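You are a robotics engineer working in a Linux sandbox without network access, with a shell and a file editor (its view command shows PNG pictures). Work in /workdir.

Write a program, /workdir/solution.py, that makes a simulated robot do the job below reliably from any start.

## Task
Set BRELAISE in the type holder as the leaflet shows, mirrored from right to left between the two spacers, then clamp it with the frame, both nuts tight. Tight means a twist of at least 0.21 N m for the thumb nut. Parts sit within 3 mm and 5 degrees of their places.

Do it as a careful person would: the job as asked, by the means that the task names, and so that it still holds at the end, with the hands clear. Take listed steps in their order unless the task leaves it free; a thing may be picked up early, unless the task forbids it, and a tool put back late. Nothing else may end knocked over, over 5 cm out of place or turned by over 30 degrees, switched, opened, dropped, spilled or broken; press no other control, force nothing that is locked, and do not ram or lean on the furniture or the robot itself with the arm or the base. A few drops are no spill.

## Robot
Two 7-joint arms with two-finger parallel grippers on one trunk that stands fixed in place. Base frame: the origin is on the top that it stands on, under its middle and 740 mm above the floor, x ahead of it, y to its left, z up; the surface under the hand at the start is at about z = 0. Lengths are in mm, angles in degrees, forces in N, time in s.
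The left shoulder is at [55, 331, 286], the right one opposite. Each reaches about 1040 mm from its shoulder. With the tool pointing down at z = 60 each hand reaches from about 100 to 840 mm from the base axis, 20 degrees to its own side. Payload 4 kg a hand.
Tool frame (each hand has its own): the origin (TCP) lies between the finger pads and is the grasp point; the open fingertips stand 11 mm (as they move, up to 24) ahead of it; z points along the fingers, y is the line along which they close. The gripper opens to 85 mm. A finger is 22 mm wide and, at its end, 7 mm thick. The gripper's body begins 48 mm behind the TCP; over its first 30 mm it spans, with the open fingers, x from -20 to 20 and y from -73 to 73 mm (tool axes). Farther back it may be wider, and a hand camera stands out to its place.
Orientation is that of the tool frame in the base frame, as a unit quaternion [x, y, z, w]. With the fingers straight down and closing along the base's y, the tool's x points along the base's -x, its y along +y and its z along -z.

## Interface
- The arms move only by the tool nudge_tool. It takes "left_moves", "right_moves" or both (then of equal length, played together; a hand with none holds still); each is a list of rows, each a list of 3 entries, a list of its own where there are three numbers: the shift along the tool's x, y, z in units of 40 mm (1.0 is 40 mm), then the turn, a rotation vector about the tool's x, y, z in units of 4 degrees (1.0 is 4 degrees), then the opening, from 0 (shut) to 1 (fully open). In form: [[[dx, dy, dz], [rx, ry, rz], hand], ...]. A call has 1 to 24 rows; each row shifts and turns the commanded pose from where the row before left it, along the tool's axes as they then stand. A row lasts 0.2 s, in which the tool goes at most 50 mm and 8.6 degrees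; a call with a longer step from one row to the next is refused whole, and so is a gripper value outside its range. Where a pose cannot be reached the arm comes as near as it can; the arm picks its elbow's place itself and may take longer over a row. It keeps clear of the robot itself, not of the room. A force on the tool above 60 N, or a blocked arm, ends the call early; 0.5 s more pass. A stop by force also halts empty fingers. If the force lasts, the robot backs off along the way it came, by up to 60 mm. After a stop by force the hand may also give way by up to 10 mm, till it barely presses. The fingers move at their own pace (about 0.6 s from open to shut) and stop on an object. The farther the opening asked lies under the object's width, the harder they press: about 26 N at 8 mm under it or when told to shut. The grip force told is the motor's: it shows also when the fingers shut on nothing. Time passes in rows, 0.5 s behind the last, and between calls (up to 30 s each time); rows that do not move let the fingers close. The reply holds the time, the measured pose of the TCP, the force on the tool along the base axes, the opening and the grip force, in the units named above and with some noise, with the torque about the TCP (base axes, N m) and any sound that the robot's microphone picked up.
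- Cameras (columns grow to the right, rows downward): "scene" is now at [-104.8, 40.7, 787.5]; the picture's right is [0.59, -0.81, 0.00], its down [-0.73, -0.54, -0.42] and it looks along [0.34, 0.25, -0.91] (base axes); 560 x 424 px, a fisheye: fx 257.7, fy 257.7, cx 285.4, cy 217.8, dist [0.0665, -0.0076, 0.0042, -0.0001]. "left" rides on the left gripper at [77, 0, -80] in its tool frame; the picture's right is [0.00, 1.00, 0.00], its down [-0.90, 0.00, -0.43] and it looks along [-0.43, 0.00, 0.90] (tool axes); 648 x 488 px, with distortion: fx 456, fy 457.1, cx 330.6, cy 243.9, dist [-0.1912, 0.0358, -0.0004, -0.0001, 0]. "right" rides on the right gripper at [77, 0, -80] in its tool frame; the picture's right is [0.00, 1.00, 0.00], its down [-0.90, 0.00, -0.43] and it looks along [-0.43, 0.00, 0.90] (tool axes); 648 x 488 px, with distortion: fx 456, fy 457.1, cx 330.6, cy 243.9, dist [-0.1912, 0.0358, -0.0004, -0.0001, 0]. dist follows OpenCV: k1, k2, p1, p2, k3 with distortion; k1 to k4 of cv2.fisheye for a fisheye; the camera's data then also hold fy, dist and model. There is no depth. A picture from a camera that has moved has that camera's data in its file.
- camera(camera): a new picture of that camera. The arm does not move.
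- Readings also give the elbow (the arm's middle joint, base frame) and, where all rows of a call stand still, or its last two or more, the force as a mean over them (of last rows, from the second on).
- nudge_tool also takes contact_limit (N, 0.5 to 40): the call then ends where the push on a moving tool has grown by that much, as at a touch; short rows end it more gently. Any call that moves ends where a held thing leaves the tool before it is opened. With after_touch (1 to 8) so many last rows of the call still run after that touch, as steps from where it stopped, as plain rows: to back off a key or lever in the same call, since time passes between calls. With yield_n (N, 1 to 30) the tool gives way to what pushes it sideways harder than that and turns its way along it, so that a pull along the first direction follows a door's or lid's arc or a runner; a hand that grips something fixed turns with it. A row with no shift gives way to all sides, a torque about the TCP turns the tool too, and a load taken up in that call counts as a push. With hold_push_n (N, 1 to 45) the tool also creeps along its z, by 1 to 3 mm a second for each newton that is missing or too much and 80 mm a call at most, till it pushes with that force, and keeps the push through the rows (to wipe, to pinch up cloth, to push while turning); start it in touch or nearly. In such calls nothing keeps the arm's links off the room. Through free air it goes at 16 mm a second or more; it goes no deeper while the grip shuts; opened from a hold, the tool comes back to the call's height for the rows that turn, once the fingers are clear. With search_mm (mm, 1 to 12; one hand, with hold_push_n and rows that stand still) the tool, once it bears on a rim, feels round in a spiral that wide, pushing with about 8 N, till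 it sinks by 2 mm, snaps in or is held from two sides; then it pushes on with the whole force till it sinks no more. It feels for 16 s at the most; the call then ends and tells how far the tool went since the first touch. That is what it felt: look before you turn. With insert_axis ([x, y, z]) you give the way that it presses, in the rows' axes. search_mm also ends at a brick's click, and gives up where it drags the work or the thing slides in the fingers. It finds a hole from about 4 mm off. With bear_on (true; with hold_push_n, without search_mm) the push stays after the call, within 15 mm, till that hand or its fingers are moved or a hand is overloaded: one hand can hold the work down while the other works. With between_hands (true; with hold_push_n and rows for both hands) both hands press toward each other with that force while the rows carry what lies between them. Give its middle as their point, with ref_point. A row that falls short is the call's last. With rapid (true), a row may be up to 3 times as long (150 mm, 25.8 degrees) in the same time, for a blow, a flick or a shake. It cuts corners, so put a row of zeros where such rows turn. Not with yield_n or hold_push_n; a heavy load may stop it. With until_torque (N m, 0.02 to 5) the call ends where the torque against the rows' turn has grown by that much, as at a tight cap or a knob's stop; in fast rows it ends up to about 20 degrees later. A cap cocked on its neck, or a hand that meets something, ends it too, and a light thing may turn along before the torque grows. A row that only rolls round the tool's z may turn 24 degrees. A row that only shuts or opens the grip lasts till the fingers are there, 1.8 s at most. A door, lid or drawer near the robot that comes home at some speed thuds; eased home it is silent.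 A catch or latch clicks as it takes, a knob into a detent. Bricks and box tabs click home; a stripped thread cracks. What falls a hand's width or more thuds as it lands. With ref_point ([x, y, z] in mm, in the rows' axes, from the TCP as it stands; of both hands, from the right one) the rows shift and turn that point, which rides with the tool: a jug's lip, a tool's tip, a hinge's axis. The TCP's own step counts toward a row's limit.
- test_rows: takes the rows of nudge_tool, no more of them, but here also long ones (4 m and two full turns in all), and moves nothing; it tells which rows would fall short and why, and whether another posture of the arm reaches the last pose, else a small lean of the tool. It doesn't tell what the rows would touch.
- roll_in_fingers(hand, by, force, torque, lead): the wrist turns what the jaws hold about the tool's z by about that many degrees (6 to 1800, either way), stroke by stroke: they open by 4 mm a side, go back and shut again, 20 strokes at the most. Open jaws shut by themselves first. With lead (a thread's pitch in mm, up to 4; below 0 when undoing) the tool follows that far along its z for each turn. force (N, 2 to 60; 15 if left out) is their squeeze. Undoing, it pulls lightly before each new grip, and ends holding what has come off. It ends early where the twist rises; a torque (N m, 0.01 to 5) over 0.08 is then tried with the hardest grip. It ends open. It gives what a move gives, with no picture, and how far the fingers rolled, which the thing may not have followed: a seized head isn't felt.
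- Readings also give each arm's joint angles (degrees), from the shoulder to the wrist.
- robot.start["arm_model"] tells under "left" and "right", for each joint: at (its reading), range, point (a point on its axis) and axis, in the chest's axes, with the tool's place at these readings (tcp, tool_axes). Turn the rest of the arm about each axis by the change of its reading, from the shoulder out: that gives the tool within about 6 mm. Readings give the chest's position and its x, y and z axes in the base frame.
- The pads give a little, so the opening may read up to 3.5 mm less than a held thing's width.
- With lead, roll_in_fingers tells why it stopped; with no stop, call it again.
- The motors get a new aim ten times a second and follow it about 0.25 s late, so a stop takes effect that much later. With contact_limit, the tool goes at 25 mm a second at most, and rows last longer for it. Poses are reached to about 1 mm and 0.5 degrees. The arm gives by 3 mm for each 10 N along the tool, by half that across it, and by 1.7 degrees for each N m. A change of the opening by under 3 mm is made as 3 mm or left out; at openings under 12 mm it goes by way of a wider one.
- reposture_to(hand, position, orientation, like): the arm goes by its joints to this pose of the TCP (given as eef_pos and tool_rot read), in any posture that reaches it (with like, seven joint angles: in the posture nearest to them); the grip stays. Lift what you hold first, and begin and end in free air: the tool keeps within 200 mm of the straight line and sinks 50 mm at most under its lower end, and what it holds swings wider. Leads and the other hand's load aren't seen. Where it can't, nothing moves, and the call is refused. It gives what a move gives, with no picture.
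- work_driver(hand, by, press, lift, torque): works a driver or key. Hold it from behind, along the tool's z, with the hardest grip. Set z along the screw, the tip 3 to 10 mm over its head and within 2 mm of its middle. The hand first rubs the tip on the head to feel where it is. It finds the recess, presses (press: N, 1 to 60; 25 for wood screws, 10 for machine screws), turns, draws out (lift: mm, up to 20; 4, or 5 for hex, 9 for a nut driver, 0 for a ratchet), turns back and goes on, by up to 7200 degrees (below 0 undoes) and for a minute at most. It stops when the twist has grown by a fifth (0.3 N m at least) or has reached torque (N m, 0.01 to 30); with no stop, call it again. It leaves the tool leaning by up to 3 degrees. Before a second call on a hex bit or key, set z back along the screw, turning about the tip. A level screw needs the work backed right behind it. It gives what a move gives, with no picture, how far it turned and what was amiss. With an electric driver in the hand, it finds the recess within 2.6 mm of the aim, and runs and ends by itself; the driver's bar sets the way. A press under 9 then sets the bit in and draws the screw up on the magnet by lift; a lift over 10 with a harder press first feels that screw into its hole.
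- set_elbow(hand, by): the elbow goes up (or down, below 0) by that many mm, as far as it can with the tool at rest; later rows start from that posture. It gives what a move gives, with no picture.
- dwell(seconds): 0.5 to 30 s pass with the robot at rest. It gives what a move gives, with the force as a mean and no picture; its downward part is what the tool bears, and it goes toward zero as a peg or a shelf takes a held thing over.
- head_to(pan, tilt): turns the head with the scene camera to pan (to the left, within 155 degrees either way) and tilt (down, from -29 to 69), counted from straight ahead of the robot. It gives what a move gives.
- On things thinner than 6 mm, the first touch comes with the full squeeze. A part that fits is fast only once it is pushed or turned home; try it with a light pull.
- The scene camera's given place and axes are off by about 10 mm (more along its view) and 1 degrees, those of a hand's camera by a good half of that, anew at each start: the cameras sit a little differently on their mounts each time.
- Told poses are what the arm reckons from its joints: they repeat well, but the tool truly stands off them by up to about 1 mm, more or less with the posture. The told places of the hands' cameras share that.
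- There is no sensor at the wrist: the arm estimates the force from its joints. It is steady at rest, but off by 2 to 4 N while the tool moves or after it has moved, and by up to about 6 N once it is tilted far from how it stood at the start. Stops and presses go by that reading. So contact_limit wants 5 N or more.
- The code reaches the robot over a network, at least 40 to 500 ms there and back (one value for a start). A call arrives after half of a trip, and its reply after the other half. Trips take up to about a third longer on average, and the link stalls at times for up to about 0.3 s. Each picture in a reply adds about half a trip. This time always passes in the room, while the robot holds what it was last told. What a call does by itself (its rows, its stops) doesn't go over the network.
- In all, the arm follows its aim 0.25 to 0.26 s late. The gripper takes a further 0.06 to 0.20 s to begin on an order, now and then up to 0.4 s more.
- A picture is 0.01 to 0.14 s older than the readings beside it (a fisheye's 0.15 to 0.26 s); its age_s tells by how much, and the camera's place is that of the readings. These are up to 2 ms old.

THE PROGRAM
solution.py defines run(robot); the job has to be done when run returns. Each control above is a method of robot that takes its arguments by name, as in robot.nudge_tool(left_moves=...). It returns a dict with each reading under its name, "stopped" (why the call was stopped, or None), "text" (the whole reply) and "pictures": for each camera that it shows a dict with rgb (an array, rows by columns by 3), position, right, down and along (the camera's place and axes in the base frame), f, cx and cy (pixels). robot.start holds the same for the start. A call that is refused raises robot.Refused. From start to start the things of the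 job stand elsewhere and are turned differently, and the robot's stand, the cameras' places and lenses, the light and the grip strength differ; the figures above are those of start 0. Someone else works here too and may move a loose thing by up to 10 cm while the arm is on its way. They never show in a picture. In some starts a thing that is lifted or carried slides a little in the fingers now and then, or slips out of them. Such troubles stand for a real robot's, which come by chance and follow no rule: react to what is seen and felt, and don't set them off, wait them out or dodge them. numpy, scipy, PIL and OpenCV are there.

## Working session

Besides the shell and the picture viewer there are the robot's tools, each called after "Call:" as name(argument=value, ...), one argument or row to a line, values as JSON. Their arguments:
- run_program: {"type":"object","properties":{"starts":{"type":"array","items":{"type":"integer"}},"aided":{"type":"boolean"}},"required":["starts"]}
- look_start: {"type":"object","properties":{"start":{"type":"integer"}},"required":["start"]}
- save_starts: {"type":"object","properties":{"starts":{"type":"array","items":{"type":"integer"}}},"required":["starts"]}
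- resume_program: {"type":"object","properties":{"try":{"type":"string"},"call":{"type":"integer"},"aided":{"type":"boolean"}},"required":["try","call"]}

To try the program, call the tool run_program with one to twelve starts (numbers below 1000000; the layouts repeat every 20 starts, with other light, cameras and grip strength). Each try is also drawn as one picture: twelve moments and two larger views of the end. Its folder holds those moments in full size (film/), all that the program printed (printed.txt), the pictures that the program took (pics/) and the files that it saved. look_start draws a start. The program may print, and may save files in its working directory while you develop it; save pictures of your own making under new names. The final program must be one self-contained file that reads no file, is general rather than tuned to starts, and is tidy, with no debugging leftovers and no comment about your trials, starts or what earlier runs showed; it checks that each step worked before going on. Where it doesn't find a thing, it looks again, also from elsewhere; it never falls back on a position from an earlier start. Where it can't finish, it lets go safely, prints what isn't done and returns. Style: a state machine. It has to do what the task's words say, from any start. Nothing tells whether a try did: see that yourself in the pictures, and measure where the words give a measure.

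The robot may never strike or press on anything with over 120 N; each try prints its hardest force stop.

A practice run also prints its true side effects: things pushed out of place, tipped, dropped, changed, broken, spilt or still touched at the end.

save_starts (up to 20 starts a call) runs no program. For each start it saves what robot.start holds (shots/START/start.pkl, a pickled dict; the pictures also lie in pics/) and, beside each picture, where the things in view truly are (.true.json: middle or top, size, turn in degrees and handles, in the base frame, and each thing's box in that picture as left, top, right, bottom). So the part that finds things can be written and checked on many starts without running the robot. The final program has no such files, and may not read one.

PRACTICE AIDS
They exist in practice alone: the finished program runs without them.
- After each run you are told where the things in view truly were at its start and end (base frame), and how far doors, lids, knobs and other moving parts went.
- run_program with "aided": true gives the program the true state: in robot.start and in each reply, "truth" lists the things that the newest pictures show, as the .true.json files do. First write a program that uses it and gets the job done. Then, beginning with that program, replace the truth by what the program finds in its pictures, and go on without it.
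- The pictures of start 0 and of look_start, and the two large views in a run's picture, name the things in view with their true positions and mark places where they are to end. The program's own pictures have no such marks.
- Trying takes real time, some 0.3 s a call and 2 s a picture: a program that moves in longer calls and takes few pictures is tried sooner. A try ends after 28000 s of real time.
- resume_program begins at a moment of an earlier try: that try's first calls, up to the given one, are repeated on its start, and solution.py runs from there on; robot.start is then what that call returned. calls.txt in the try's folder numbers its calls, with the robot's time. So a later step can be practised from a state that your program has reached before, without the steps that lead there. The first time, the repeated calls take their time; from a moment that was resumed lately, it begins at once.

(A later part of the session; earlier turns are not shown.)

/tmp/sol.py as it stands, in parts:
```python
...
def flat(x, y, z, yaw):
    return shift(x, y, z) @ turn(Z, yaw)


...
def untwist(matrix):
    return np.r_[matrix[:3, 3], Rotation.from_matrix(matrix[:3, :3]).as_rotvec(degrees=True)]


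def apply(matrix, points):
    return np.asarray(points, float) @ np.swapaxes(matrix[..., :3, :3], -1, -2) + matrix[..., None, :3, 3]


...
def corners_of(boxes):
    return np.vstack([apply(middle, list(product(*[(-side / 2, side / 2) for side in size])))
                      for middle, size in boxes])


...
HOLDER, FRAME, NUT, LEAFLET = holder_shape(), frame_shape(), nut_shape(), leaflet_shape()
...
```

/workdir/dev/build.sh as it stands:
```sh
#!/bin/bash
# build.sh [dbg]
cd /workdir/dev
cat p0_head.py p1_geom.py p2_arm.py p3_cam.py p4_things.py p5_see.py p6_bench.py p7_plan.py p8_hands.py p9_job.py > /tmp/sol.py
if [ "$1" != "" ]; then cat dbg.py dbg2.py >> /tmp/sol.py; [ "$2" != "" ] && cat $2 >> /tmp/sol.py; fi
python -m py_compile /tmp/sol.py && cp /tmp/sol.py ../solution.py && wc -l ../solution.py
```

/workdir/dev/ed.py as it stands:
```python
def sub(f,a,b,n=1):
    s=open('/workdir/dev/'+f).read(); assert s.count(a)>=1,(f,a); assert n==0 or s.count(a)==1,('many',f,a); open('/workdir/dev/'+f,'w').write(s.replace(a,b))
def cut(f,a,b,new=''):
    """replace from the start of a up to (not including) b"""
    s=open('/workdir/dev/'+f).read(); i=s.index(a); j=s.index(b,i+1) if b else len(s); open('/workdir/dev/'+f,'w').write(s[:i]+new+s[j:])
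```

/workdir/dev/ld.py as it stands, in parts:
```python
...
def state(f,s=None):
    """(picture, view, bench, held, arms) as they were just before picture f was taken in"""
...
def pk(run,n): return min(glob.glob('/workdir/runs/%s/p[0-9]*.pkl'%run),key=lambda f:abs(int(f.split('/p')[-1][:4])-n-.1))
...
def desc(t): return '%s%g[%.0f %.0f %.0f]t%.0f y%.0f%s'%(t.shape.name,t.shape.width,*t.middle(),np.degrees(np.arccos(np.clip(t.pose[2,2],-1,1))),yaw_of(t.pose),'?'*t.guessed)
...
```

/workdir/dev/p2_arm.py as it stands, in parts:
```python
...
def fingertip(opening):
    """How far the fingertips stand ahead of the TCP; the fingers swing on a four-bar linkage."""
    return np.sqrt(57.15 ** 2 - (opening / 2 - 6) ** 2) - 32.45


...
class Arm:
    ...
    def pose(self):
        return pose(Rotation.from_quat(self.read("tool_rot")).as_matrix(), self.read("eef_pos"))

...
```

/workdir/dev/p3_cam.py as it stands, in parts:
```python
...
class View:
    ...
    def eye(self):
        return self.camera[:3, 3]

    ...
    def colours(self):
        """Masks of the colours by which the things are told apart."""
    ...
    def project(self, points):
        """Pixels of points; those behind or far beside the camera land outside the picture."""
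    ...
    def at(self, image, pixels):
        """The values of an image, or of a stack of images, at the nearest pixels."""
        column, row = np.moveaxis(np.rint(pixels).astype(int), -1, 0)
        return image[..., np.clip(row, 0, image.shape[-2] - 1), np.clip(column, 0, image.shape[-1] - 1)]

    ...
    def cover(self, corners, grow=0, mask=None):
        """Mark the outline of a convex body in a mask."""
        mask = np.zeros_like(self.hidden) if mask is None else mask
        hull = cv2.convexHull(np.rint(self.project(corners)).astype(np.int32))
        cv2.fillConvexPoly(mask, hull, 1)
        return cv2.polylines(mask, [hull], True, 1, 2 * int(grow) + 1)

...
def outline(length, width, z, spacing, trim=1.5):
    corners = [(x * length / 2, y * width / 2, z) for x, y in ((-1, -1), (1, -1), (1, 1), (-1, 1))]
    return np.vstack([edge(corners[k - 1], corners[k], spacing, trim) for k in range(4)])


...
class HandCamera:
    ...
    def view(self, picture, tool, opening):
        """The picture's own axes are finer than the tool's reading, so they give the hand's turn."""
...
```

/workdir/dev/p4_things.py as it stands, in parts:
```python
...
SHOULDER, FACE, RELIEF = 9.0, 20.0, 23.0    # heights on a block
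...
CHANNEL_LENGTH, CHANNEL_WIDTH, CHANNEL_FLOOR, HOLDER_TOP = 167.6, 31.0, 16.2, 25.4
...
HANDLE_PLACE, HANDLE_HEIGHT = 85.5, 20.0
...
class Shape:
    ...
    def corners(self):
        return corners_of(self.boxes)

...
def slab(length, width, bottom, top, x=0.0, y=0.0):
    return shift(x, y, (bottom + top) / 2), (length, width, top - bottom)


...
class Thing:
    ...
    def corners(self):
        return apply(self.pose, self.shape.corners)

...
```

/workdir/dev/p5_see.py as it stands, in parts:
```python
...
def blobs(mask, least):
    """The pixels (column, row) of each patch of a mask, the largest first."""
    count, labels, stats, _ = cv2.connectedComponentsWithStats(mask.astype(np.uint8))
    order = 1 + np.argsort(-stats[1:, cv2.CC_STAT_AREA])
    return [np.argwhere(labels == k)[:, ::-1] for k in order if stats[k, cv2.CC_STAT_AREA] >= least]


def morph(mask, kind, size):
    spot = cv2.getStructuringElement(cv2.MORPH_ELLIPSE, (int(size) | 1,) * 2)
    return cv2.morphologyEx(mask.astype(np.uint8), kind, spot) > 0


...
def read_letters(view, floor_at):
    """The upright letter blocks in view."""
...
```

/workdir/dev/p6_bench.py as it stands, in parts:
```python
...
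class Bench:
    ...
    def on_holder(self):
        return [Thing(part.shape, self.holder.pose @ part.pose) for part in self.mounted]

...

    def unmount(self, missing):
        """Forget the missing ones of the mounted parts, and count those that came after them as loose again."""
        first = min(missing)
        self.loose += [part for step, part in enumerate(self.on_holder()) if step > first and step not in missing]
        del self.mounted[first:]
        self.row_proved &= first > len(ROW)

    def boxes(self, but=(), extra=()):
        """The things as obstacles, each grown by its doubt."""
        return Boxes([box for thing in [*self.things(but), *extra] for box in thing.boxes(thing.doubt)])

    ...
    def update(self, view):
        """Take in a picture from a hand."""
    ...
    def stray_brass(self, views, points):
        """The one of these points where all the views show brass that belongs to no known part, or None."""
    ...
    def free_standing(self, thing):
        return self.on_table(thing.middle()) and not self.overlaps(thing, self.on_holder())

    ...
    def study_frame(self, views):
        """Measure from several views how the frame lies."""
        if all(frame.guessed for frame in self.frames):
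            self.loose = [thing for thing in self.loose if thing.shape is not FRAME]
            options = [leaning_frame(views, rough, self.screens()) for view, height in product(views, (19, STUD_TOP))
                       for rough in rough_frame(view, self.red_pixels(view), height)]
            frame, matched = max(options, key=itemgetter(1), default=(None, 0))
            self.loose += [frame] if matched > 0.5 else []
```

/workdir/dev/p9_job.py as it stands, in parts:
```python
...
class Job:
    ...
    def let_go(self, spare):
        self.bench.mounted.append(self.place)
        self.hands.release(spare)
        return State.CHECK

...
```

```bash
cd /workdir/dev; awk 'length>120{print FILENAME":"FNR": "$0}' p*.py; grep -n "def blobs" -A6 p5_see.py; grep -n "#" p[1-7]*.py | grep -v "# ----" | cut -c1-170
```

```text
p2_arm.py:38:     body = [(0, 0, -105, 40, 0), (0, 0, -140, 41, 0), (-36, -13, -87, 18, 0), (-36, 13, -87, 18, 0), (81, 0, -89, 22, 4)]
p2_arm.py:203:             count = int(np.ceil(max(distance / (46 if self.load is None else 24), angle / 8, np.abs(b - a).max() / 10, 1)))
p3_cam.py:68:                 steps = np.array([(cv2.dilate(image, spot) + cv2.GaussianBlur(image, (0, 0), blur)) / 2 for image in steps])
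p3_cam.py:157:     return (image[i, j] * (1 - u) + image[i, j + 1] * u) * (1 - v) + (image[i + 1, j] * (1 - u) + image[i + 1, j + 1] * u) * v
p4_things.py:125:     boxes = [slab(250, 78, 0, 8), slab(244, 46, 0, CHANNEL_FLOOR), slab(8, 32, 16, 24, y=38), slab(22, 68, 9, 31, y=HANDLE_PLACE)]
p5_see.py:375:     options = [(score, thing) for score, thing, fit in options if score > 0.21 and fit.matched > 0.48 and fit.shown > 60]
p6_bench.py:157:         for patch in blobs(morph(view.colours["pink"], cv2.MORPH_OPEN, 7), 2500 * (view.focal[0] / view.eye[2]) ** 2)[:1]:
p6_bench.py:243:         holder = view.cover(np.vstack([corners_of(self.holder.boxes()[1:2]), *(part.corners() for part in self.on_holder()),
p6_bench.py:246:                  if self.free_standing(thing) and not view.at(holder, view.project(apply(thing.pose, [(0, 0, RELIEF)])[0]))]
p6_bench.py:292:         return self.stray_brass(views, apply(self.holder.pose, list(product(range(-124, 125, 4), range(-24, 25, 4), [28, 37]))))
p6_bench.py:390:         """The frame, if the view shows it: a guess, unless it is where it was or lies flat on its posts or the table."""
p7_plan.py:70:                 for spin, tilt, offset, depth in product(range(0, 360, 15), range(-180, 180, 10), (0, -5, 5), (6, 4, 2))]
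p7_plan.py:175:                      for side in (-1, 1) for out, back, wide in ((1, 1, 6), (5, 1, 6), (1, 5, 10), (6, 12, 10), (8, 44, 19))
87:def blobs(mask, least):
88-    """The pixels (column, row) of each patch of a mask, the largest first."""
89-    count, labels, stats, _ = cv2.connectedComponentsWithStats(mask.astype(np.uint8))
90-    order = 1 + np.argsort(-stats[1:, cv2.CC_STAT_AREA])
91-    return [np.argwhere(labels == k)[:, ::-1] for k in order if stats[k, cv2.CC_STAT_AREA] >= least]
92-
93-
p1_geom.py:2:# Poses (4 x 4 matrices, mm and degrees)
p2_arm.py:2:# The arms: shape, reach and motion
p2_arm.py:9:STRAY = 130.0   # how far a load may freely swing off the straight line
p3_cam.py:2:# Cameras and the fitting of shapes to edges
p3_cam.py:5:# Hue, its reach to either side, least saturation and least value, with the table as white.
p3_cam.py:205:    matched: float      # share of the edge points in view that lie on an edge of the picture
p3_cam.py:206:    shown: int          # number of edge points in view
p3_cam.py:207:    spread: np.ndarray  # standard deviation of the values
p4_things.py:2:# The things of the job. Each has its origin under its middle, x to the right and z up; y points
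p4_things.py:3:# to the top of a letter and along the holder's handle.
p4_things.py:7:FOOT, HEAD = 30.0, 24.0                     # lengths of a block below and above its shoulders
p4_things.py:8:SHOULDER, FACE, RELIEF = 9.0, 20.0, 23.0    # heights on a block
p4_things.py:10:END_LEAN = 105                              # a block that lies on its end is turned by this
p4_things.py:29:# The width of each block, and the middle lines of its letter as it prints.
p4_things.py:46:    boxes: list         # poses and sizes of the boxes that make it up
p4_things.py:48:    period: int = 360   # it looks the same when turned by this about its z
p4_things.py:174:    doubt: float = 0.0      # how far it may stand from that pose
p4_things.py:175:    guessed: bool = False   # what it is and how it lies rest on a single view
p5_see.py:2:# Finding things in pictures
p5_see.py:7:ARM_ERROR = 0.3     # how far the true places of two views may stand off the told ones
p5_see.py:283:RIM_LEAN = turn(X, 21)  # a block with one end on a rim
p6_bench.py:2:# What is known of the table
p6_bench.py:17:        self.hints = []     # points where something showed that could not be told
p6_bench.py:18:        self.barren = []    # points that were studied in vain
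p6_bench.py:19:        self.mounted = []   # with their poses on the holder
p7_plan.py:2:# Planning: how to take a part, and where to put it
p7_plan.py:5:HOVER = 55.0            # the hand looks from this far back before it takes a part
p7_plan.py:6:CARRY_HEIGHT = 56.0     # of a carried part's underside
p7_plan.py:8:STEEPEST_ROLL = 0.62    # the slope of the line along which the fingers close
p7_plan.py:9:ROLL_SWEEP = 150        # the hand turns a nut in strokes of about this many degrees
p7_plan.py:17:    tool: np.ndarray    # the tool's pose on the part
p7_plan.py:28:    mounts: bool        # the part goes straight to its place on the holder
p7_plan.py:200:        self.failed = []    # (arm, tool pose) of tries that went wrong
p7_plan.py:201:        self.daring = 0     # grows while no grasp is found
```

```bash
cd /workdir/dev; cat p7_plan.py
```

```text
# ---------------------------------------------------------------------------------------------
# Planning: how to take a part, and where to put it
# ---------------------------------------------------------------------------------------------

HOVER = 55.0            # the hand looks from this far back before it takes a part
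CARRY_HEIGHT = 56.0     # of a carried part's underside
STEEPEST_TILT = 63
STEEPEST_ROLL = 0.62    # the slope of the line along which the fingers close
ROLL_SWEEP = 150        # the hand turns a nut in strokes of about this many degrees
PAD_OUTLINE = np.array([(side * (5.95 + 5.05 * np.sin(a)), 0, 5.05 * np.cos(a) - 5.05)
                        for side in (-1, 1) for a in np.linspace(0, np.pi / 2, 6)]
                       + [(side * 11, 0, -back) for side in (-1, 1) for back in range(7, 37)])


@dataclass(frozen=True, eq=False)
class Grasp:
    tool: np.ndarray    # the tool's pose on the part
    width: float
    cost: float


@dataclass
class Move:
    arm: Arm
    part: Thing
    grasp: Grasp
    opening: float
    mounts: bool        # the part goes straight to its place on the holder
    cost: float

    def tool(self):
        return self.part.pose @ self.grasp.tool


def tip_grasp(tip, width, cost):
    """A grasp from the pose of the point between the fingertips."""
    return Grasp(tip @ shift(z=-fingertip(width)), width, cost)


def tilt_of(tools):
    return np.degrees(np.arccos(np.clip(-tools[..., 2, 2], -1, 1)))


@lru_cache(None)
def mounting_grasps(shape):
    """Grasps with which a part can be put in its place on the holder."""
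    if shape is NUT:
        return [tip_grasp(flat(0, 0, 6.5, 0) @ DOWN, 2 * NUT_RADIUS, 0)]
    grasps = []
    for side, tilt in product((0, 180), (0, -8, 8, -16, 16, -24, 24, -32, 32)):
        lean = turn(Z, side) @ turn(Y, tilt) @ DOWN
        pad = apply(lean, PAD_OUTLINE)
        if shape is FRAME:
            for offset, depth in product((20, 32, 44), (4, 1, -1.3)):
                tip = turn(Z, side) @ shift(-offset, 0, -depth - pad[:, 2].min()) @ turn(Y, tilt) @ DOWN
                grasps.append(tip_grasp(tip, 50, 0.4 * offset + 3 * (4 - depth)))
        elif abs(tilt) < 25:
            rise = SHOULDER + 2.2 - pad[:, 2].min()
            flush = shape.width / 2 - 1.2 - pad[pad[:, 2] + rise < FACE + 2, 0].max()
            grasps.append(tip_grasp(shift(flush, 0, rise) @ lean, HEAD, 2 * abs(tilt)))
    return grasps


@lru_cache(None)
def relay_grasps(shape):
    """Grasps with which a part can be lifted, however it lies."""
    if shape is NUT:
        return [tip_grasp(flat(0, 0, 10, spin) @ turn(Y, tilt) @ DOWN @ shift(offset, 0, depth), 2 * NUT_RADIUS,
                          24 - 4 * depth + abs(offset))
                for spin, tilt, offset, depth in product(range(0, 360, 15), range(-180, 180, 10), (0, -5, 5), (6, 4, 2))]
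    if shape is FRAME:
        holds = [(0, 50, 0), (25 - FRAME_BAR / 2, FRAME_BAR, 25), (FRAME_BAR / 2 - 25, FRAME_BAR, 25)]
        return [tip_grasp(turn(Z, side) @ shift(x, y, 3) @ turn(Y, tilt) @ DOWN @ shift(z=depth), width,
                          extra + 0.01 * x ** 2 + 12 - 4 * depth)
                for (y, width, extra), side, x, tilt, depth
                in product(holds, (0, 180), range(-60, 61, 15), range(-40, 41, 10), (1.8, 0, -1.2))]
    grasps = []
    cells = np.array(list(product(np.arange(-15.5, 16), [0], np.arange(-15.5, 16))))
    for across in (np.eye(4), turn(Z, 90), turn(X, 90)):
        axes = shift(*shape.middle) @ across
        low, high = np.full(len(cells), np.inf), np.full(len(cells), -np.inf)
        for box in shape.boxes:
            corners = apply(inv(axes), corners_of([box]))
            inside = ((cells > corners.min(0)) & (cells < corners.max(0)))[:, ::2].all(1)
            low[inside] = np.minimum(low[inside], corners[:, 1].min())
            high[inside] = np.maximum(high[inside], corners[:, 1].max())
        face, low, high = cells[high > low], low[high > low], high[high > low]
        for angle, offset, depth in product(range(0, 360, 9), (0, -3.5, 3.5, -7, 7), np.arange(-11, 10, 2)):
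            tip = turn(Y, angle) @ shift(offset, 0, depth)
            x, _, z = apply(inv(tip), face).T
            outside = np.hypot(np.maximum(np.abs(x) - 5.95, 0), np.maximum(z + 5.05, 0)) - 5.05
            if not (outside < 0).any():
                continue
            least, most = low[outside < 2.5].min(), high[outside < 2.5].max()
            area = min(((outside < 0) & (low == least)).sum(), ((outside < 0) & (high == most)).sum())
            if area >= 25:
                tip = axes @ shift(y=(least + most) / 2) @ tip
                grasps += [tip_grasp(tip @ turn(Z, side), most - least, 2200 / area + abs(offset)) for side in (0, 180)]
    return grasps


def alike_poses(shape):
    """The turns under which a part looks the same, as far as they give different grasps."""
    return turn(Z, np.arange(0, 360, max(shape.period, 15)))


def rests_for(part):
    """The rests in which to set a part down, the most useful first."""
    if part.upright() or part.shape is FRAME:
        return [np.eye(4)]
    if part.shape is NUT:
        return NUT_RESTS
    lying = sorted([*turn(X, [END_LEAN, -END_LEAN, 180]), *turn(Y, [90, -90])],
                   key=lambda rest: norm(rest[2, :3] - part.pose[2, :3]))
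    return [np.eye(4)] + (lying[1:] if lying[0][2, 2] < -0.9 else []) + lying[:1]


def workable(tools, boxes=None, capsules=()):
    """Whether the hand can work at these poses, with its body, camera and wrist clear of the table and obstacles."""
    spheres = np.vstack([hand_spheres(50.0), [(0, 0, -back, 44, 8) for back in (170, 220)]])
    spheres = spheres[spheres[:, 3] > 9.5]
    points = apply(tools, spheres[:, :3])
    free = points[..., 2]
    if boxes:
        free = np.minimum(free, boxes.distance(points.reshape(-1, 3), 60).reshape(free.shape))
    for a, b, radius in capsules:
        free = np.minimum(free, to_segment(points, a, b) - radius)
    return ((free - spheres[:, 3] - spheres[:, 4]).min(-1) > 1) & (tilt_of(tools) <= STEEPEST_TILT)


def pad_heights(where, grasps):
    """The tool poses of grasps on a part at this pose, and the heights of their pads' lowest points."""
    tools, widths = where @ [grasp.tool for grasp in grasps], np.array([grasp.width for grasp in grasps])
    return tools, apply(tools, PAD_OUTLINE[:12])[..., 2].min(-1) + fingertip(widths) * tools[..., 2, 2]


def landings(shape, rest, grasps, most_drop):
    """For each grasp a cost, and the part's pose above the origin from which it sinks into this rest.

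    A part that is let go leaning a little rights itself, which spares the hand some of its tilt.
    """
    leans = [(rest, 0)]
    if shape is NUT:
        leans = [(turn(Y, lean) @ rest @ turn(Z, spin), 1.1 * lean)
                 for lean in ((0, 12, 24) if rest[2, 2] > 0.99 else (0,)) for spin in range(0, 360, 15)]
    elif rest[2, 2] > 0.99 and shape is not FRAME:
        leans += [(turn(X, 10 * k), 10 * abs(k)) for k in (-3, -2, -1, 1, 2, 3)]
        leans += [(turn(Y, 7 * k), 8 * abs(k)) for k in (-2, -1, 1, 2)]
    poses = np.array([shape.lying(lean) for lean, _ in leans])
    tools, heights = pad_heights(poses[:, None], grasps)
    drops = np.maximum(1.1 - heights, 0)
    cost = tilt_of(tools) * (0.6 + 0.008 * tilt_of(tools)) + 6 * drops + [[extra] for _, extra in leans]
    cost[~workable(tools) | (np.abs(tools[..., 2, 1]) > 0.2) | (drops > most_drop)] = np.inf
    poses = poses[cost.argmin(0)]
    poses[:, 2, 3] += drops[cost.argmin(0), range(len(grasps))]
    return cost.min(0), poses


def takings(part, rest):
    """(cost, grasp) for the grasps that fit a part as it lies and can set it down in this rest, the best first."""
    grasps = relay_grasps(part.shape)
    tools, heights = pad_heights(part.pose, grasps)
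    usable = np.flatnonzero(workable(tools) & (heights > 1.1) & (np.abs(tools[:, 2, 1]) < STEEPEST_ROLL))
    if not len(usable):
        return []
    cost = landings(part.shape, rest, [grasps[k] for k in usable], 3.5)[0]
    cost += 6 * np.maximum(3 - heights[usable], 0) + 0.008 * tilt_of(tools[usable]) ** 2
    return sorted(((c + grasps[k].cost, grasps[k]) for c, k in zip(cost, usable) if c < np.inf), key=first_of)


@lru_cache(None)
def finger_points(opening):
    """Some points of the fingers and their knuckles, for a first test of a grasp."""
    return np.array([(x, side * (opening / 2 + out), fingertip(opening) - back)
                     for side in (-1, 1) for out, back, wide in ((1, 1, 6), (5, 1, 6), (1, 5, 10), (6, 12, 10), (8, 44, 19))
                     for x in (-wide, 0, wide)])


def load_spheres(shape, in_hand, margin=3.0):
    points = np.vstack([shape.corners, shape.edges[::3, :3]])
    return np.c_[apply(in_hand, points), np.tile([0.0, margin], (len(points), 1))]


def raised(tool, part):
    """The tool, lifted so that a part that it holds at this pose is at the height for carrying."""
    return shift(z=max(CARRY_HEIGHT - part.corners()[:, 2].min(), 22)) @ tool


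def strain(angles):
    """A cost for postures near the ends of the joints' ranges."""
    near = np.maximum(np.abs(angles) - (JOINT_LIMITS - [20, 15, 20, 8, 30, 12, 25]), 0).sum(-1)
    return near + np.maximum(STRAIGHTEST_ELBOW + 12 - angles[..., 3], 0) + np.maximum(25 - np.abs(angles[..., 5]), 0)


class Planner:
    """Chooses arm, grasp and place from what the bench knows."""

    def __init__(self, bench, arms):
        self.bench, self.arms = bench, arms
        self.failed = []    # (arm, tool pose) of tries that went wrong
        self.daring = 0     # grows while no grasp is found

    @staticmethod
    def strokes(tools):
        """At the part, backed off along the fingers, and lifted."""
        return np.stack([tools, tools @ shift(z=-HOVER), shift(z=HOVER) @ tools], -3)

    def obstacles(self, part):
        """What the fingers have to keep clear of when they take a part; they may graze it as a last resort."""
        return Boxes([box for thing in self.bench.things([part])
                      for box in thing.boxes(thing.doubt / 2 ** self.daring - 0.4 * min(self.daring, 4))])

    def effort(self, arm, tools):
        """A cost for working at these poses; infinite where the arm can't."""
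        fits, angles = arm.reaches(self.strokes(tools))
        cost = 0.6 * tilt_of(tools) + strain(angles)
        for other, tool in self.failed:
            if other is arm:
                near = norm(tools[..., :3, 3] - tool[:3, 3], axis=-1) < 15
                cost = cost + 40 * (near & (norm(tools[..., :3, :3] - tool[:3, :3], axis=(-1, -2)) < 0.4))
        level = np.abs(tools[..., 2, 1]) < STEEPEST_ROLL
        return np.where(fits & level & (tilt_of(tools) <= STEEPEST_TILT), cost, np.inf)

    def clearance(self, arm, tool, width, opening, boxes):
        """The least room of the open hand on its way to a pose, and of the closed hand there."""
        stroke = np.array([tool @ shift(z=-back) for back in (0, 5, 12, 22, 36, HOVER)] + [shift(z=HOVER) @ tool])
        angles = arm.inverse(stroke, arm.inverse(tool)[0])[0]
        room = arm.room(angles[:1], boxes, width - 2)
        return min(room, arm.room(angles, boxes, opening)) if room > 0 else room

    def opening_for(self, arm, tool, width, boxes, narrow):
        for spare in (6, 4) if narrow else (13, 9):
            if self.clearance(arm, tool, width, width + spare, boxes) > (0.05 if narrow else 0.7):
                return width + spare
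        return None

    def mounting_effort(self, arm, grasp, place):
        """A cost for mounting a part held like this; infinite if it can't be done."""
        boxes = self.bench.boxes(but=[self.bench.holder], extra=[Thing(HOLDER, self.bench.holder.pose)])
        if place.shape is NUT:
            return self.rolling(arm, place.pose, grasp, boxes)[0]
        tool = place.pose @ grasp.tool
        cost = self.effort(arm, tool)
        if np.isfinite(cost) and self.clearance(arm, shift(-0.5 * place.pose[0, 0], -0.5 * place.pose[1, 0]) @ tool,
                                                grasp.width + 1, grasp.width + 8, boxes) > 0:
            return cost
        return np.inf

    def rolling(self, arm, stud, grasp, boxes):
        """The cost of turning a nut with this arm, and the hand's best pose at the start of a stroke."""
        tools = stud @ turn(Z, range(0, 360, 15)) @ grasp.tool
        cost = self.effort(arm, tools)
        angles = arm.inverse(tools)[0]
        free = np.array([np.isfinite(c) and arm.room(a, boxes, grasp.width + 9) > 0 for c, a in zip(cost, angles)])
        swept = np.all([np.roll(free, k) for k in range(ROLL_SWEEP // 15 + 1)], 0)
        cost = np.where(swept, cost + 0.2 * np.abs(angles[:, 6] + ROLL_SWEEP / 2), np.inf)
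        return cost.min(), tools[cost.argmin()]

    def roller(self, seat, busy):
        """The arm that best turns a nut on its stud, and its pose at the start of a stroke."""
        boxes = Boxes([box for thing in self.bench.things() for box in thing.boxes()
                       if thing.shape is not NUT])
        options = [(*self.rolling(arm, seat, mounting_grasps(NUT)[0], boxes), arm) for arm in self.arms]
        cost, tool, arm = min(options, key=lambda option: option[0] + 60 * (option[2] is not busy))
        if not np.isfinite(cost):
            raise Trouble("no hand can turn the nut")
        return arm, tool

    def mountings(self, place):
        """(cost, arm, grasp) for each way in which the part can be mounted."""
        ways = [(self.mounting_effort(arm, grasp, place) + grasp.cost, arm, grasp)
                for arm in self.arms for grasp in mounting_grasps(place.shape)]
        return [way for way in ways if np.isfinite(way[0])]

    def direct(self, part, ways, busy):
        """Options (cost, arm, grasp, pose of the part) that take it straight to its place, the best first."""
        options, poses = [], part.pose @ alike_poses(part.shape)
        for cost, arm, grasp in ways if part.upright() else ():
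            efforts = self.effort(arm, poses @ grasp.tool) + cost + 30 * (arm is not busy)
            options += [(effort, arm, grasp, where) for effort, where in zip(efforts, poses) if np.isfinite(effort)]
        return sorted(options, key=first_of)

    def best_move(self, parts, place, busy):
        """The next move toward filling a place with one of these parts; with no place, toward clearing them away.

        Where they are hemmed in, a neighbour that the job needs anyway is moved first.
        """
        ways = self.mountings(place) if place else []
        if place and not ways:
            raise Trouble(f"no hand can bring the {name_of(place.shape)} to its place")
        moves = [self.move(part, ways if place and part.shape is place.shape else [], busy) for part in parts]
        if not any(moves):
            moves = [self.move(other, [], busy) for other in self.bench.beside(parts[0]) if other.shape in STEPS]
        return min(filter(None, moves), key=lambda move: move.cost, default=None)

    def move(self, part, ways, busy):
        """The next move for a part: to its place if one grasp will do, else to a clear spot."""
        boxes = self.obstacles(part)
        direct = self.direct(part, ways, busy)
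        for narrow in (False, True):
            for cost, arm, grasp, where in direct:
                opening = self.opening_for(arm, where @ grasp.tool, grasp.width, boxes, narrow)
                if opening:
                    return Move(arm, Thing(part.shape, where), grasp, opening, True, cost + 200 * narrow)
            for rest in rests_for(part):
                for cost, arm, grasp in self.relays(part, rest, boxes, busy):
                    opening = self.opening_for(arm, part.pose @ grasp.tool, grasp.width, boxes, narrow)
                    if opening and self.stage(arm, part, grasp, ways, [rest]):
                        return Move(arm, part, grasp, opening, False, cost + 100 + 200 * narrow)
        return None

    def relays(self, part, rest, boxes, busy):
        """Options (cost, arm, grasp) that take a part and can set it down in this rest, the best first."""
        ways = [(cost, grasp) for cost, grasp in takings(part, rest)
                if boxes.distance(apply(part.pose @ grasp.tool, finger_points(grasp.width + 4)), 5).min() > 0]
        options = []
        for arm in self.arms if ways else ():
            tools = part.pose @ [grasp.tool for _, grasp in ways]
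            efforts = np.where(workable(tools, boxes, arm.body()), self.effort(arm, tools), np.inf)
            options += sorted(((effort + cost + 30 * (arm is not busy), arm, grasp)
                               for effort, (cost, grasp) in zip(efforts, ways)
                               if effort < np.inf), key=first_of)[:200 * 2 ** min(self.daring, 3)]
        return sorted(options, key=first_of)

    def onward(self, shape, poses, ways, boxes):
        """For each of these poses of one rest on the bare table, a cost for taking the part on from there."""
        part, costs = Thing(shape, poses[0]), [np.full(len(poses), 250.0)]
        if part.upright():
            for cost, arm, grasp in sorted(ways, key=first_of)[:6]:
                costs.append(cost + self.effort(arm, poses[:, None] @ alike_poses(shape) @ grasp.tool).min(1))
        else:
            for cost, grasp in next(filter(None, (takings(part, rest) for rest in rests_for(part))), [])[:8]:
                efforts = np.min([self.effort(arm, poses @ grasp.tool) for arm in self.arms], 0)
                costs.append(np.where(workable(poses @ grasp.tool, boxes), cost / 4 + efforts, np.inf))
        return np.min(costs, 0)

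    def stage(self, arm, part, grasp, ways, rests):
        """For a part held with this grasp: where to let it go, and the part as it will then lie. Else None."""
        shape, boxes = part.shape, self.bench.boxes(but=[part])
        spots = self.bench.spots(75, [part.middle(), self.bench.holder.middle()], [part])[:14]
        here = arm.inverse(part.pose @ grasp.tool)[0]
        for rest in rests if spots else ():
            (awkward,), (landing,) = landings(shape, rest, [grasp], 9 if shape is FRAME else 5)
            if awkward == np.inf:
                continue
            places = np.array([flat(x, y, 0, yaw) for x, y, _ in spots for yaw in range(0, 360, 15)])
            tools, settled = places @ landing @ grasp.tool, places @ shape.lying(rest)
            angles = arm.inverse(tools)[0]
            cost = self.effort(arm, tools) + 0.08 * np.abs(angles - here).sum(1) + 40 * (angles[:, 5] * here[5] < 0)
            cost += np.repeat([1.5 * rank + 0.4 * self.bench.risk(spot) for rank, spot in enumerate(spots)], 24)
            cost += self.onward(shape, settled, ways, boxes)
            for k in np.argsort(cost)[:np.isfinite(cost).sum()]:
                body = apply(settled[k], load_spheres(shape, np.eye(4))[:, :3])
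                if (boxes.distance(body).min() > 15 and all(self.bench.on_table(point, 30) for point in body[:32])
                        and self.clearance(arm, tools[k], grasp.width, grasp.width + 12, boxes) > 0):
                    return places[k] @ landing, Thing(shape, settled[k])
        return None
```

```bash
cd /workdir/dev; sed -n 60,72p p3_cam.py; sed -n 123,128p p4_things.py; sed -n 368,381p p5_see.py
```

```text
        excess = np.maximum(strength - 1.6 * np.roll(strength, 4, 0) - 0.3, 0)
        return (excess / (excess + 2.5)).astype(np.float32)

    def worth(self, blur):
        """The steps, spread by `blur` pixels, as a score for each direction and pixel."""
        if blur not in self.blurred:
            steps, spot = self.steps, np.ones((2 * int(blur + 0.4) + 1,) * 2, np.uint8)
            if blur > 0.7:
                steps = np.array([(cv2.dilate(image, spot) + cv2.GaussianBlur(image, (0, 0), blur)) / 2 for image in steps])
            self.blurred[blur] = ((steps - 0.5 * steps.mean(0) - 0.12) * (self.hidden == 0)).reshape(8, -1)
        return self.blurred[blur]

    def only(self, mask):

def holder_shape():
    boxes = [slab(250, 78, 0, 8), slab(244, 46, 0, CHANNEL_FLOOR), slab(8, 32, 16, 24, y=38), slab(22, 68, 9, 31, y=HANDLE_PLACE)]
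    boxes += walls(244, 46, CHANNEL_LENGTH, CHANNEL_WIDTH, 0, HOLDER_TOP)
    boxes += [slab(6, 6, 0, STUD_TOP, x=x) for x in (-STUD_PLACE, STUD_PLACE)]
    edges = [outline(251, 77.3, 7.7, 7, 5), outline(243.6, 46, HOLDER_TOP, 4, 3), outline(244, 46, 8, 12, 5),
def identify(views, shapes, places, spread, others):
    """The part that several views agree on near one of these places, or None."""
    options = likely_parts(views, shapes, places, spread, others)
    score, thing, _ = options[0] if options else (0, Thing(shapes[len(shapes) // 3], shift(*places[0])), None)
    if score < 0.3 and (score > 0.14 or thing.shape in UNREAD):
        place = min(places, key=lambda place: norm(place - thing.middle() + [0, 0, 12]))
        options += likely_parts(views, [thing.shape], [place], spread, others, leaning=True)
    options = [(score, thing) for score, thing, fit in options if score > 0.21 and fit.matched > 0.48 and fit.shown > 60]
    thing = max(options, key=first_of, default=(0, None))[1]
    for floor in {place[2] for place in places} if thing and thing.upright() else ():
        if abs(floor - thing.pose[2, 3]) < 3:
            thing.pose = flat(*thing.middle()[:2], floor, yaw_of(thing.pose))
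    return thing
```

```bash
cd /workdir/dev; python - <<'E'
from ed import *
sub('p2_arm.py','''    body = [(0, 0, -105, 40, 0), (0, 0, -140, 41, 0), (-36, -13, -87, 18, 0), (-36, 13, -87, 18, 0), (81, 0, -89, 22, 4)]
    body += [(54, y, -148, 19, 1) for y in (-30, 0, 30)]''','''    body = [(0, 0, -105, 40, 0), (0, 0, -140, 41, 0), (-36, -13, -87, 18, 0), (-36, 13, -87, 18, 0)]
    body += [(81, 0, -89, 22, 4)] + [(54, y, -148, 19, 1) for y in (-30, 0, 30)]''')
sub('p2_arm.py','''            count = int(np.ceil(max(distance / (46 if self.load is None else 24), angle / 8, np.abs(b - a).max() / 10, 1)))
''','''            stride = 46 if self.load is None else 24
            count = int(np.ceil(max(distance / stride, angle / 8, np.abs(b - a).max() / 10, 1)))
''')
sub('p3_cam.py','''                steps = np.array([(cv2.dilate(image, spot) + cv2.GaussianBlur(image, (0, 0), blur)) / 2 for image in steps])
''','''                steps = np.array([cv2.dilate(step, spot) + cv2.GaussianBlur(step, (0, 0), blur) for step in steps]) / 2
''')
sub('p3_cam.py','''    return (image[i, j] * (1 - u) + image[i, j + 1] * u) * (1 - v) + (image[i + 1, j] * (1 - u) + image[i + 1, j + 1] * u) * v
''','''    upper, lower = (image[row, j] * (1 - u) + image[row, j + 1] * u for row in (i, i + 1))
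    return upper * (1 - v) + lower * v
''')
sub('p4_things.py','''    boxes = [slab(250, 78, 0, 8), slab(244, 46, 0, CHANNEL_FLOOR), slab(8, 32, 16, 24, y=38), slab(22, 68, 9, 31, y=HANDLE_PLACE)]
''','''    boxes = [slab(250, 78, 0, 8), slab(244, 46, 0, CHANNEL_FLOOR)]
    boxes += [slab(8, 32, 16, 24, y=38), slab(22, 68, 9, 31, y=HANDLE_PLACE)]
''')
sub('p5_see.py','''    options = [(score, thing) for score, thing, fit in options if score > 0.21 and fit.matched > 0.48 and fit.shown > 60]
''','''    options = [(score, thing) for score, thing, fit in options
               if score > 0.21 and fit.matched > 0.48 and fit.shown > 60]
''')
sub('p5_see.py','count, labels, stats, _ =','_, labels, stats, _ =')
sub('p6_bench.py','''        for patch in blobs(morph(view.colours["pink"], cv2.MORPH_OPEN, 7), 2500 * (view.focal[0] / view.eye[2]) ** 2)[:1]:
''','''        pink = morph(view.colours["pink"], cv2.MORPH_OPEN, 7)
        for patch in blobs(pink, 2500 * (view.focal[0] / view.eye[2]) ** 2)[:1]:
''')
sub('p6_bench.py','''        holder = view.cover(np.vstack([corners_of(self.holder.boxes()[1:2]), *(part.corners() for part in self.on_holder()),
                                       apply(self.holder.pose, outline(244, 46, HOLDER_TOP + RELIEF, 40, 0)[:, :3])]))
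        found = [thing for thing in read_letters(view, self.floor_at)
                 if self.free_standing(thing) and not view.at(holder, view.project(apply(thing.pose, [(0, 0, RELIEF)])[0]))]
''','''        above = apply(self.holder.pose, outline(244, 46, HOLDER_TOP + RELIEF, 40, 0)[:, :3])
        mounted = [part.corners() for part in self.on_holder()]
        holder = view.cover(np.vstack([corners_of(self.holder.boxes()[1:2]), above, *mounted]))
        found = [thing for thing in read_letters(view, self.floor_at) if self.free_standing(thing)
                 and not view.at(holder, view.project(apply(thing.pose, [(0, 0, RELIEF)])[0]))]
''')
sub('p6_bench.py','''        return self.stray_brass(views, apply(self.holder.pose, list(product(range(-124, 125, 4), range(-24, 25, 4), [28, 37]))))
''','''        points = list(product(range(-124, 125, 4), range(-24, 25, 4), [28, 37]))
        return self.stray_brass(views, apply(self.holder.pose, points))
''')
sub('p6_bench.py','''"""The frame, if the view shows it: a guess, unless it is where it was or lies flat on its posts or the table."""''','''"""The frame, if the view shows it: a guess, unless it is where it was or lies flat."""''')
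sub('p7_plan.py','''                for spin, tilt, offset, depth in product(range(0, 360, 15), range(-180, 180, 10), (0, -5, 5), (6, 4, 2))]''','''                for spin, tilt, offset, depth
                in product(range(0, 360, 15), range(-180, 180, 10), (0, -5, 5), (6, 4, 2))]''')
sub('p7_plan.py','''    return np.array([(x, side * (opening / 2 + out), fingertip(opening) - back)
                     for side in (-1, 1) for out, back, wide in ((1, 1, 6), (5, 1, 6), (1, 5, 10), (6, 12, 10), (8, 44, 19))
                     for x in (-wide, 0, wide)])''','''    rows = ((1, 1, 6), (5, 1, 6), (1, 5, 10), (6, 12, 10), (8, 44, 19))
    return np.array([(x, side * (opening / 2 + out), fingertip(opening) - back)
                     for side in (-1, 1) for out, back, wide in rows for x in (-wide, 0, wide)])''')
E
./build.sh; python unused.py; cp -r /workdir/dev /workdir/dev_bak6
cat > /tmp/t.py <<'E'
from ld import *
for n in (317,325,330,353):
    p,v,b,held,A=state(pk('023_start88',n)); h=b.holder.pose.copy(); b.update(v); print(n,untwist(inv(h)@b.holder.pose),[desc(t) for t in b.loose])
for n in (20,40,60):
    p,v,b,held,A=state(pk('023_start88',n)); h=b.holder.pose.copy(); b.update(v); print(n,untwist(inv(h)@b.holder.pose),[desc(t) for t in b.loose])
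E
python - < /tmp/t.py; ./build.sh dbg
```

```text
2821 ../solution.py
never loaded: ['_', '__init__', 'approach', 'check', 'choose', 'finish', 'inspect', 'lay_frame', 'recover', 'set_block', 'set_down', 'start_nut', 'tighten']
undefined: set()
long: []
317 [-0.59  0.43  0.    0.    0.   -0.01] ['P18[239 162 15]t0 y-90', 'nut0[263 -298 11]t0 y3?', 'frame0[209 -136 22]t0 y92?', 'T20[179 208 15]t0 y-90', 'spacer14[211 -215 10]t176 y92?']
325 [-2.69 -0.97  0.    0.    0.   -0.04] ['P18[239 162 15]t0 y-90', 'nut0[263 -298 11]t0 y3?', 'frame0[209 -136 22]t0 y92?', 'T20[179 208 15]t0 y-90', 'spacer14[211 -215 10]t176 y92?']
330 [-4.2  -0.06  0.    0.    0.   -0.03] ['nut0[261 -295 11]t0 y3?', 'P18[239 162 15]t0 y-90', 'frame0[209 -136 22]t0 y92?', 'T20[179 208 15]t0 y-90', 'spacer14[211 -215 10]t176 y92?']
353 [-3.46 -0.04  0.    0.    0.   -0.03] ['P18[240 162 15]t0 y-91', 'nut0[262 -296 11]t0 y6?', 'frame0[209 -136 22]t0 y92?', 'T20[179 208 15]t0 y-90', 'spacer14[211 -215 10]t176 y92?']
20 [-5.86 -4.18  0.    0.    0.   -0.27] ['B18[150 73 12]t0 y94']
40 [0. 0. 0. 0. 0. 0.] ['R19[278 202 15]t0 y-1', 'L16[247 255 16]t0 y-45', 'E17[236 208 15]t0 y78', 'P18[239 163 15]t0 y-91', 'T20[179 208 15]t0 y-90', 'B18[149 74 11]t0 y94', 'A21[180 249 16]t0 y-24', 'spacer14[179 117 14]t0 y91?', 'I12[131 254 11]t0 y166', 'S18[177 298 11]t0 y92', 'E17[275 113 16]t0 y94', 'spacer14[179 162 14]t0 y90']
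60 [ 0.45 -0.16  0.    0.    0.    0.02] ['B18[150 73 11]t0 y94', 'spacer14[179 116 14]t0 y90?', 'E17[237 208 16]t0 y77', 'P18[240 162 15]t0 y-89', 'T20[179 208 15]t0 y-90', 'R19[279 202 15]t0 y-1', 'L16[247 255 16]t0 y-45', 'A21[180 249 16]t0 y-24', 'I12[131 254 11]t0 y166', 'S18[177 298 11]t0 y92', 'E17[275 113 16]t0 y94']
2923 ../solution.py
```

```bash
cd /workdir/dev; python - <<'E'
from ed import *
sub('p6_bench.py','''    def unmount(self, missing):''','''    def mount(self, part):
        self.mounted.append(part)
        if part.shape is FRAME:
            self.forget_frame()

    def forget_frame(self):
        self.loose = [thing for thing in self.loose if thing.shape is not FRAME]

    def unmount(self, missing):''')
sub('p6_bench.py','''            self.loose = [thing for thing in self.loose if thing.shape is not FRAME]
            options =''','''            self.forget_frame()
            options =''')
sub('p9_job.py','self.bench.mounted.append(self.place)','self.bench.mount(self.place)')
E
./build.sh; python unused.py; ./build.sh dbg
```

```text
2829 ../solution.py
never loaded: ['_', '__init__', 'approach', 'check', 'choose', 'finish', 'inspect', 'lay_frame', 'recover', 'set_block', 'set_down', 'start_nut', 'tighten']
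undefined: set()
long: []
2931 ../solution.py
```

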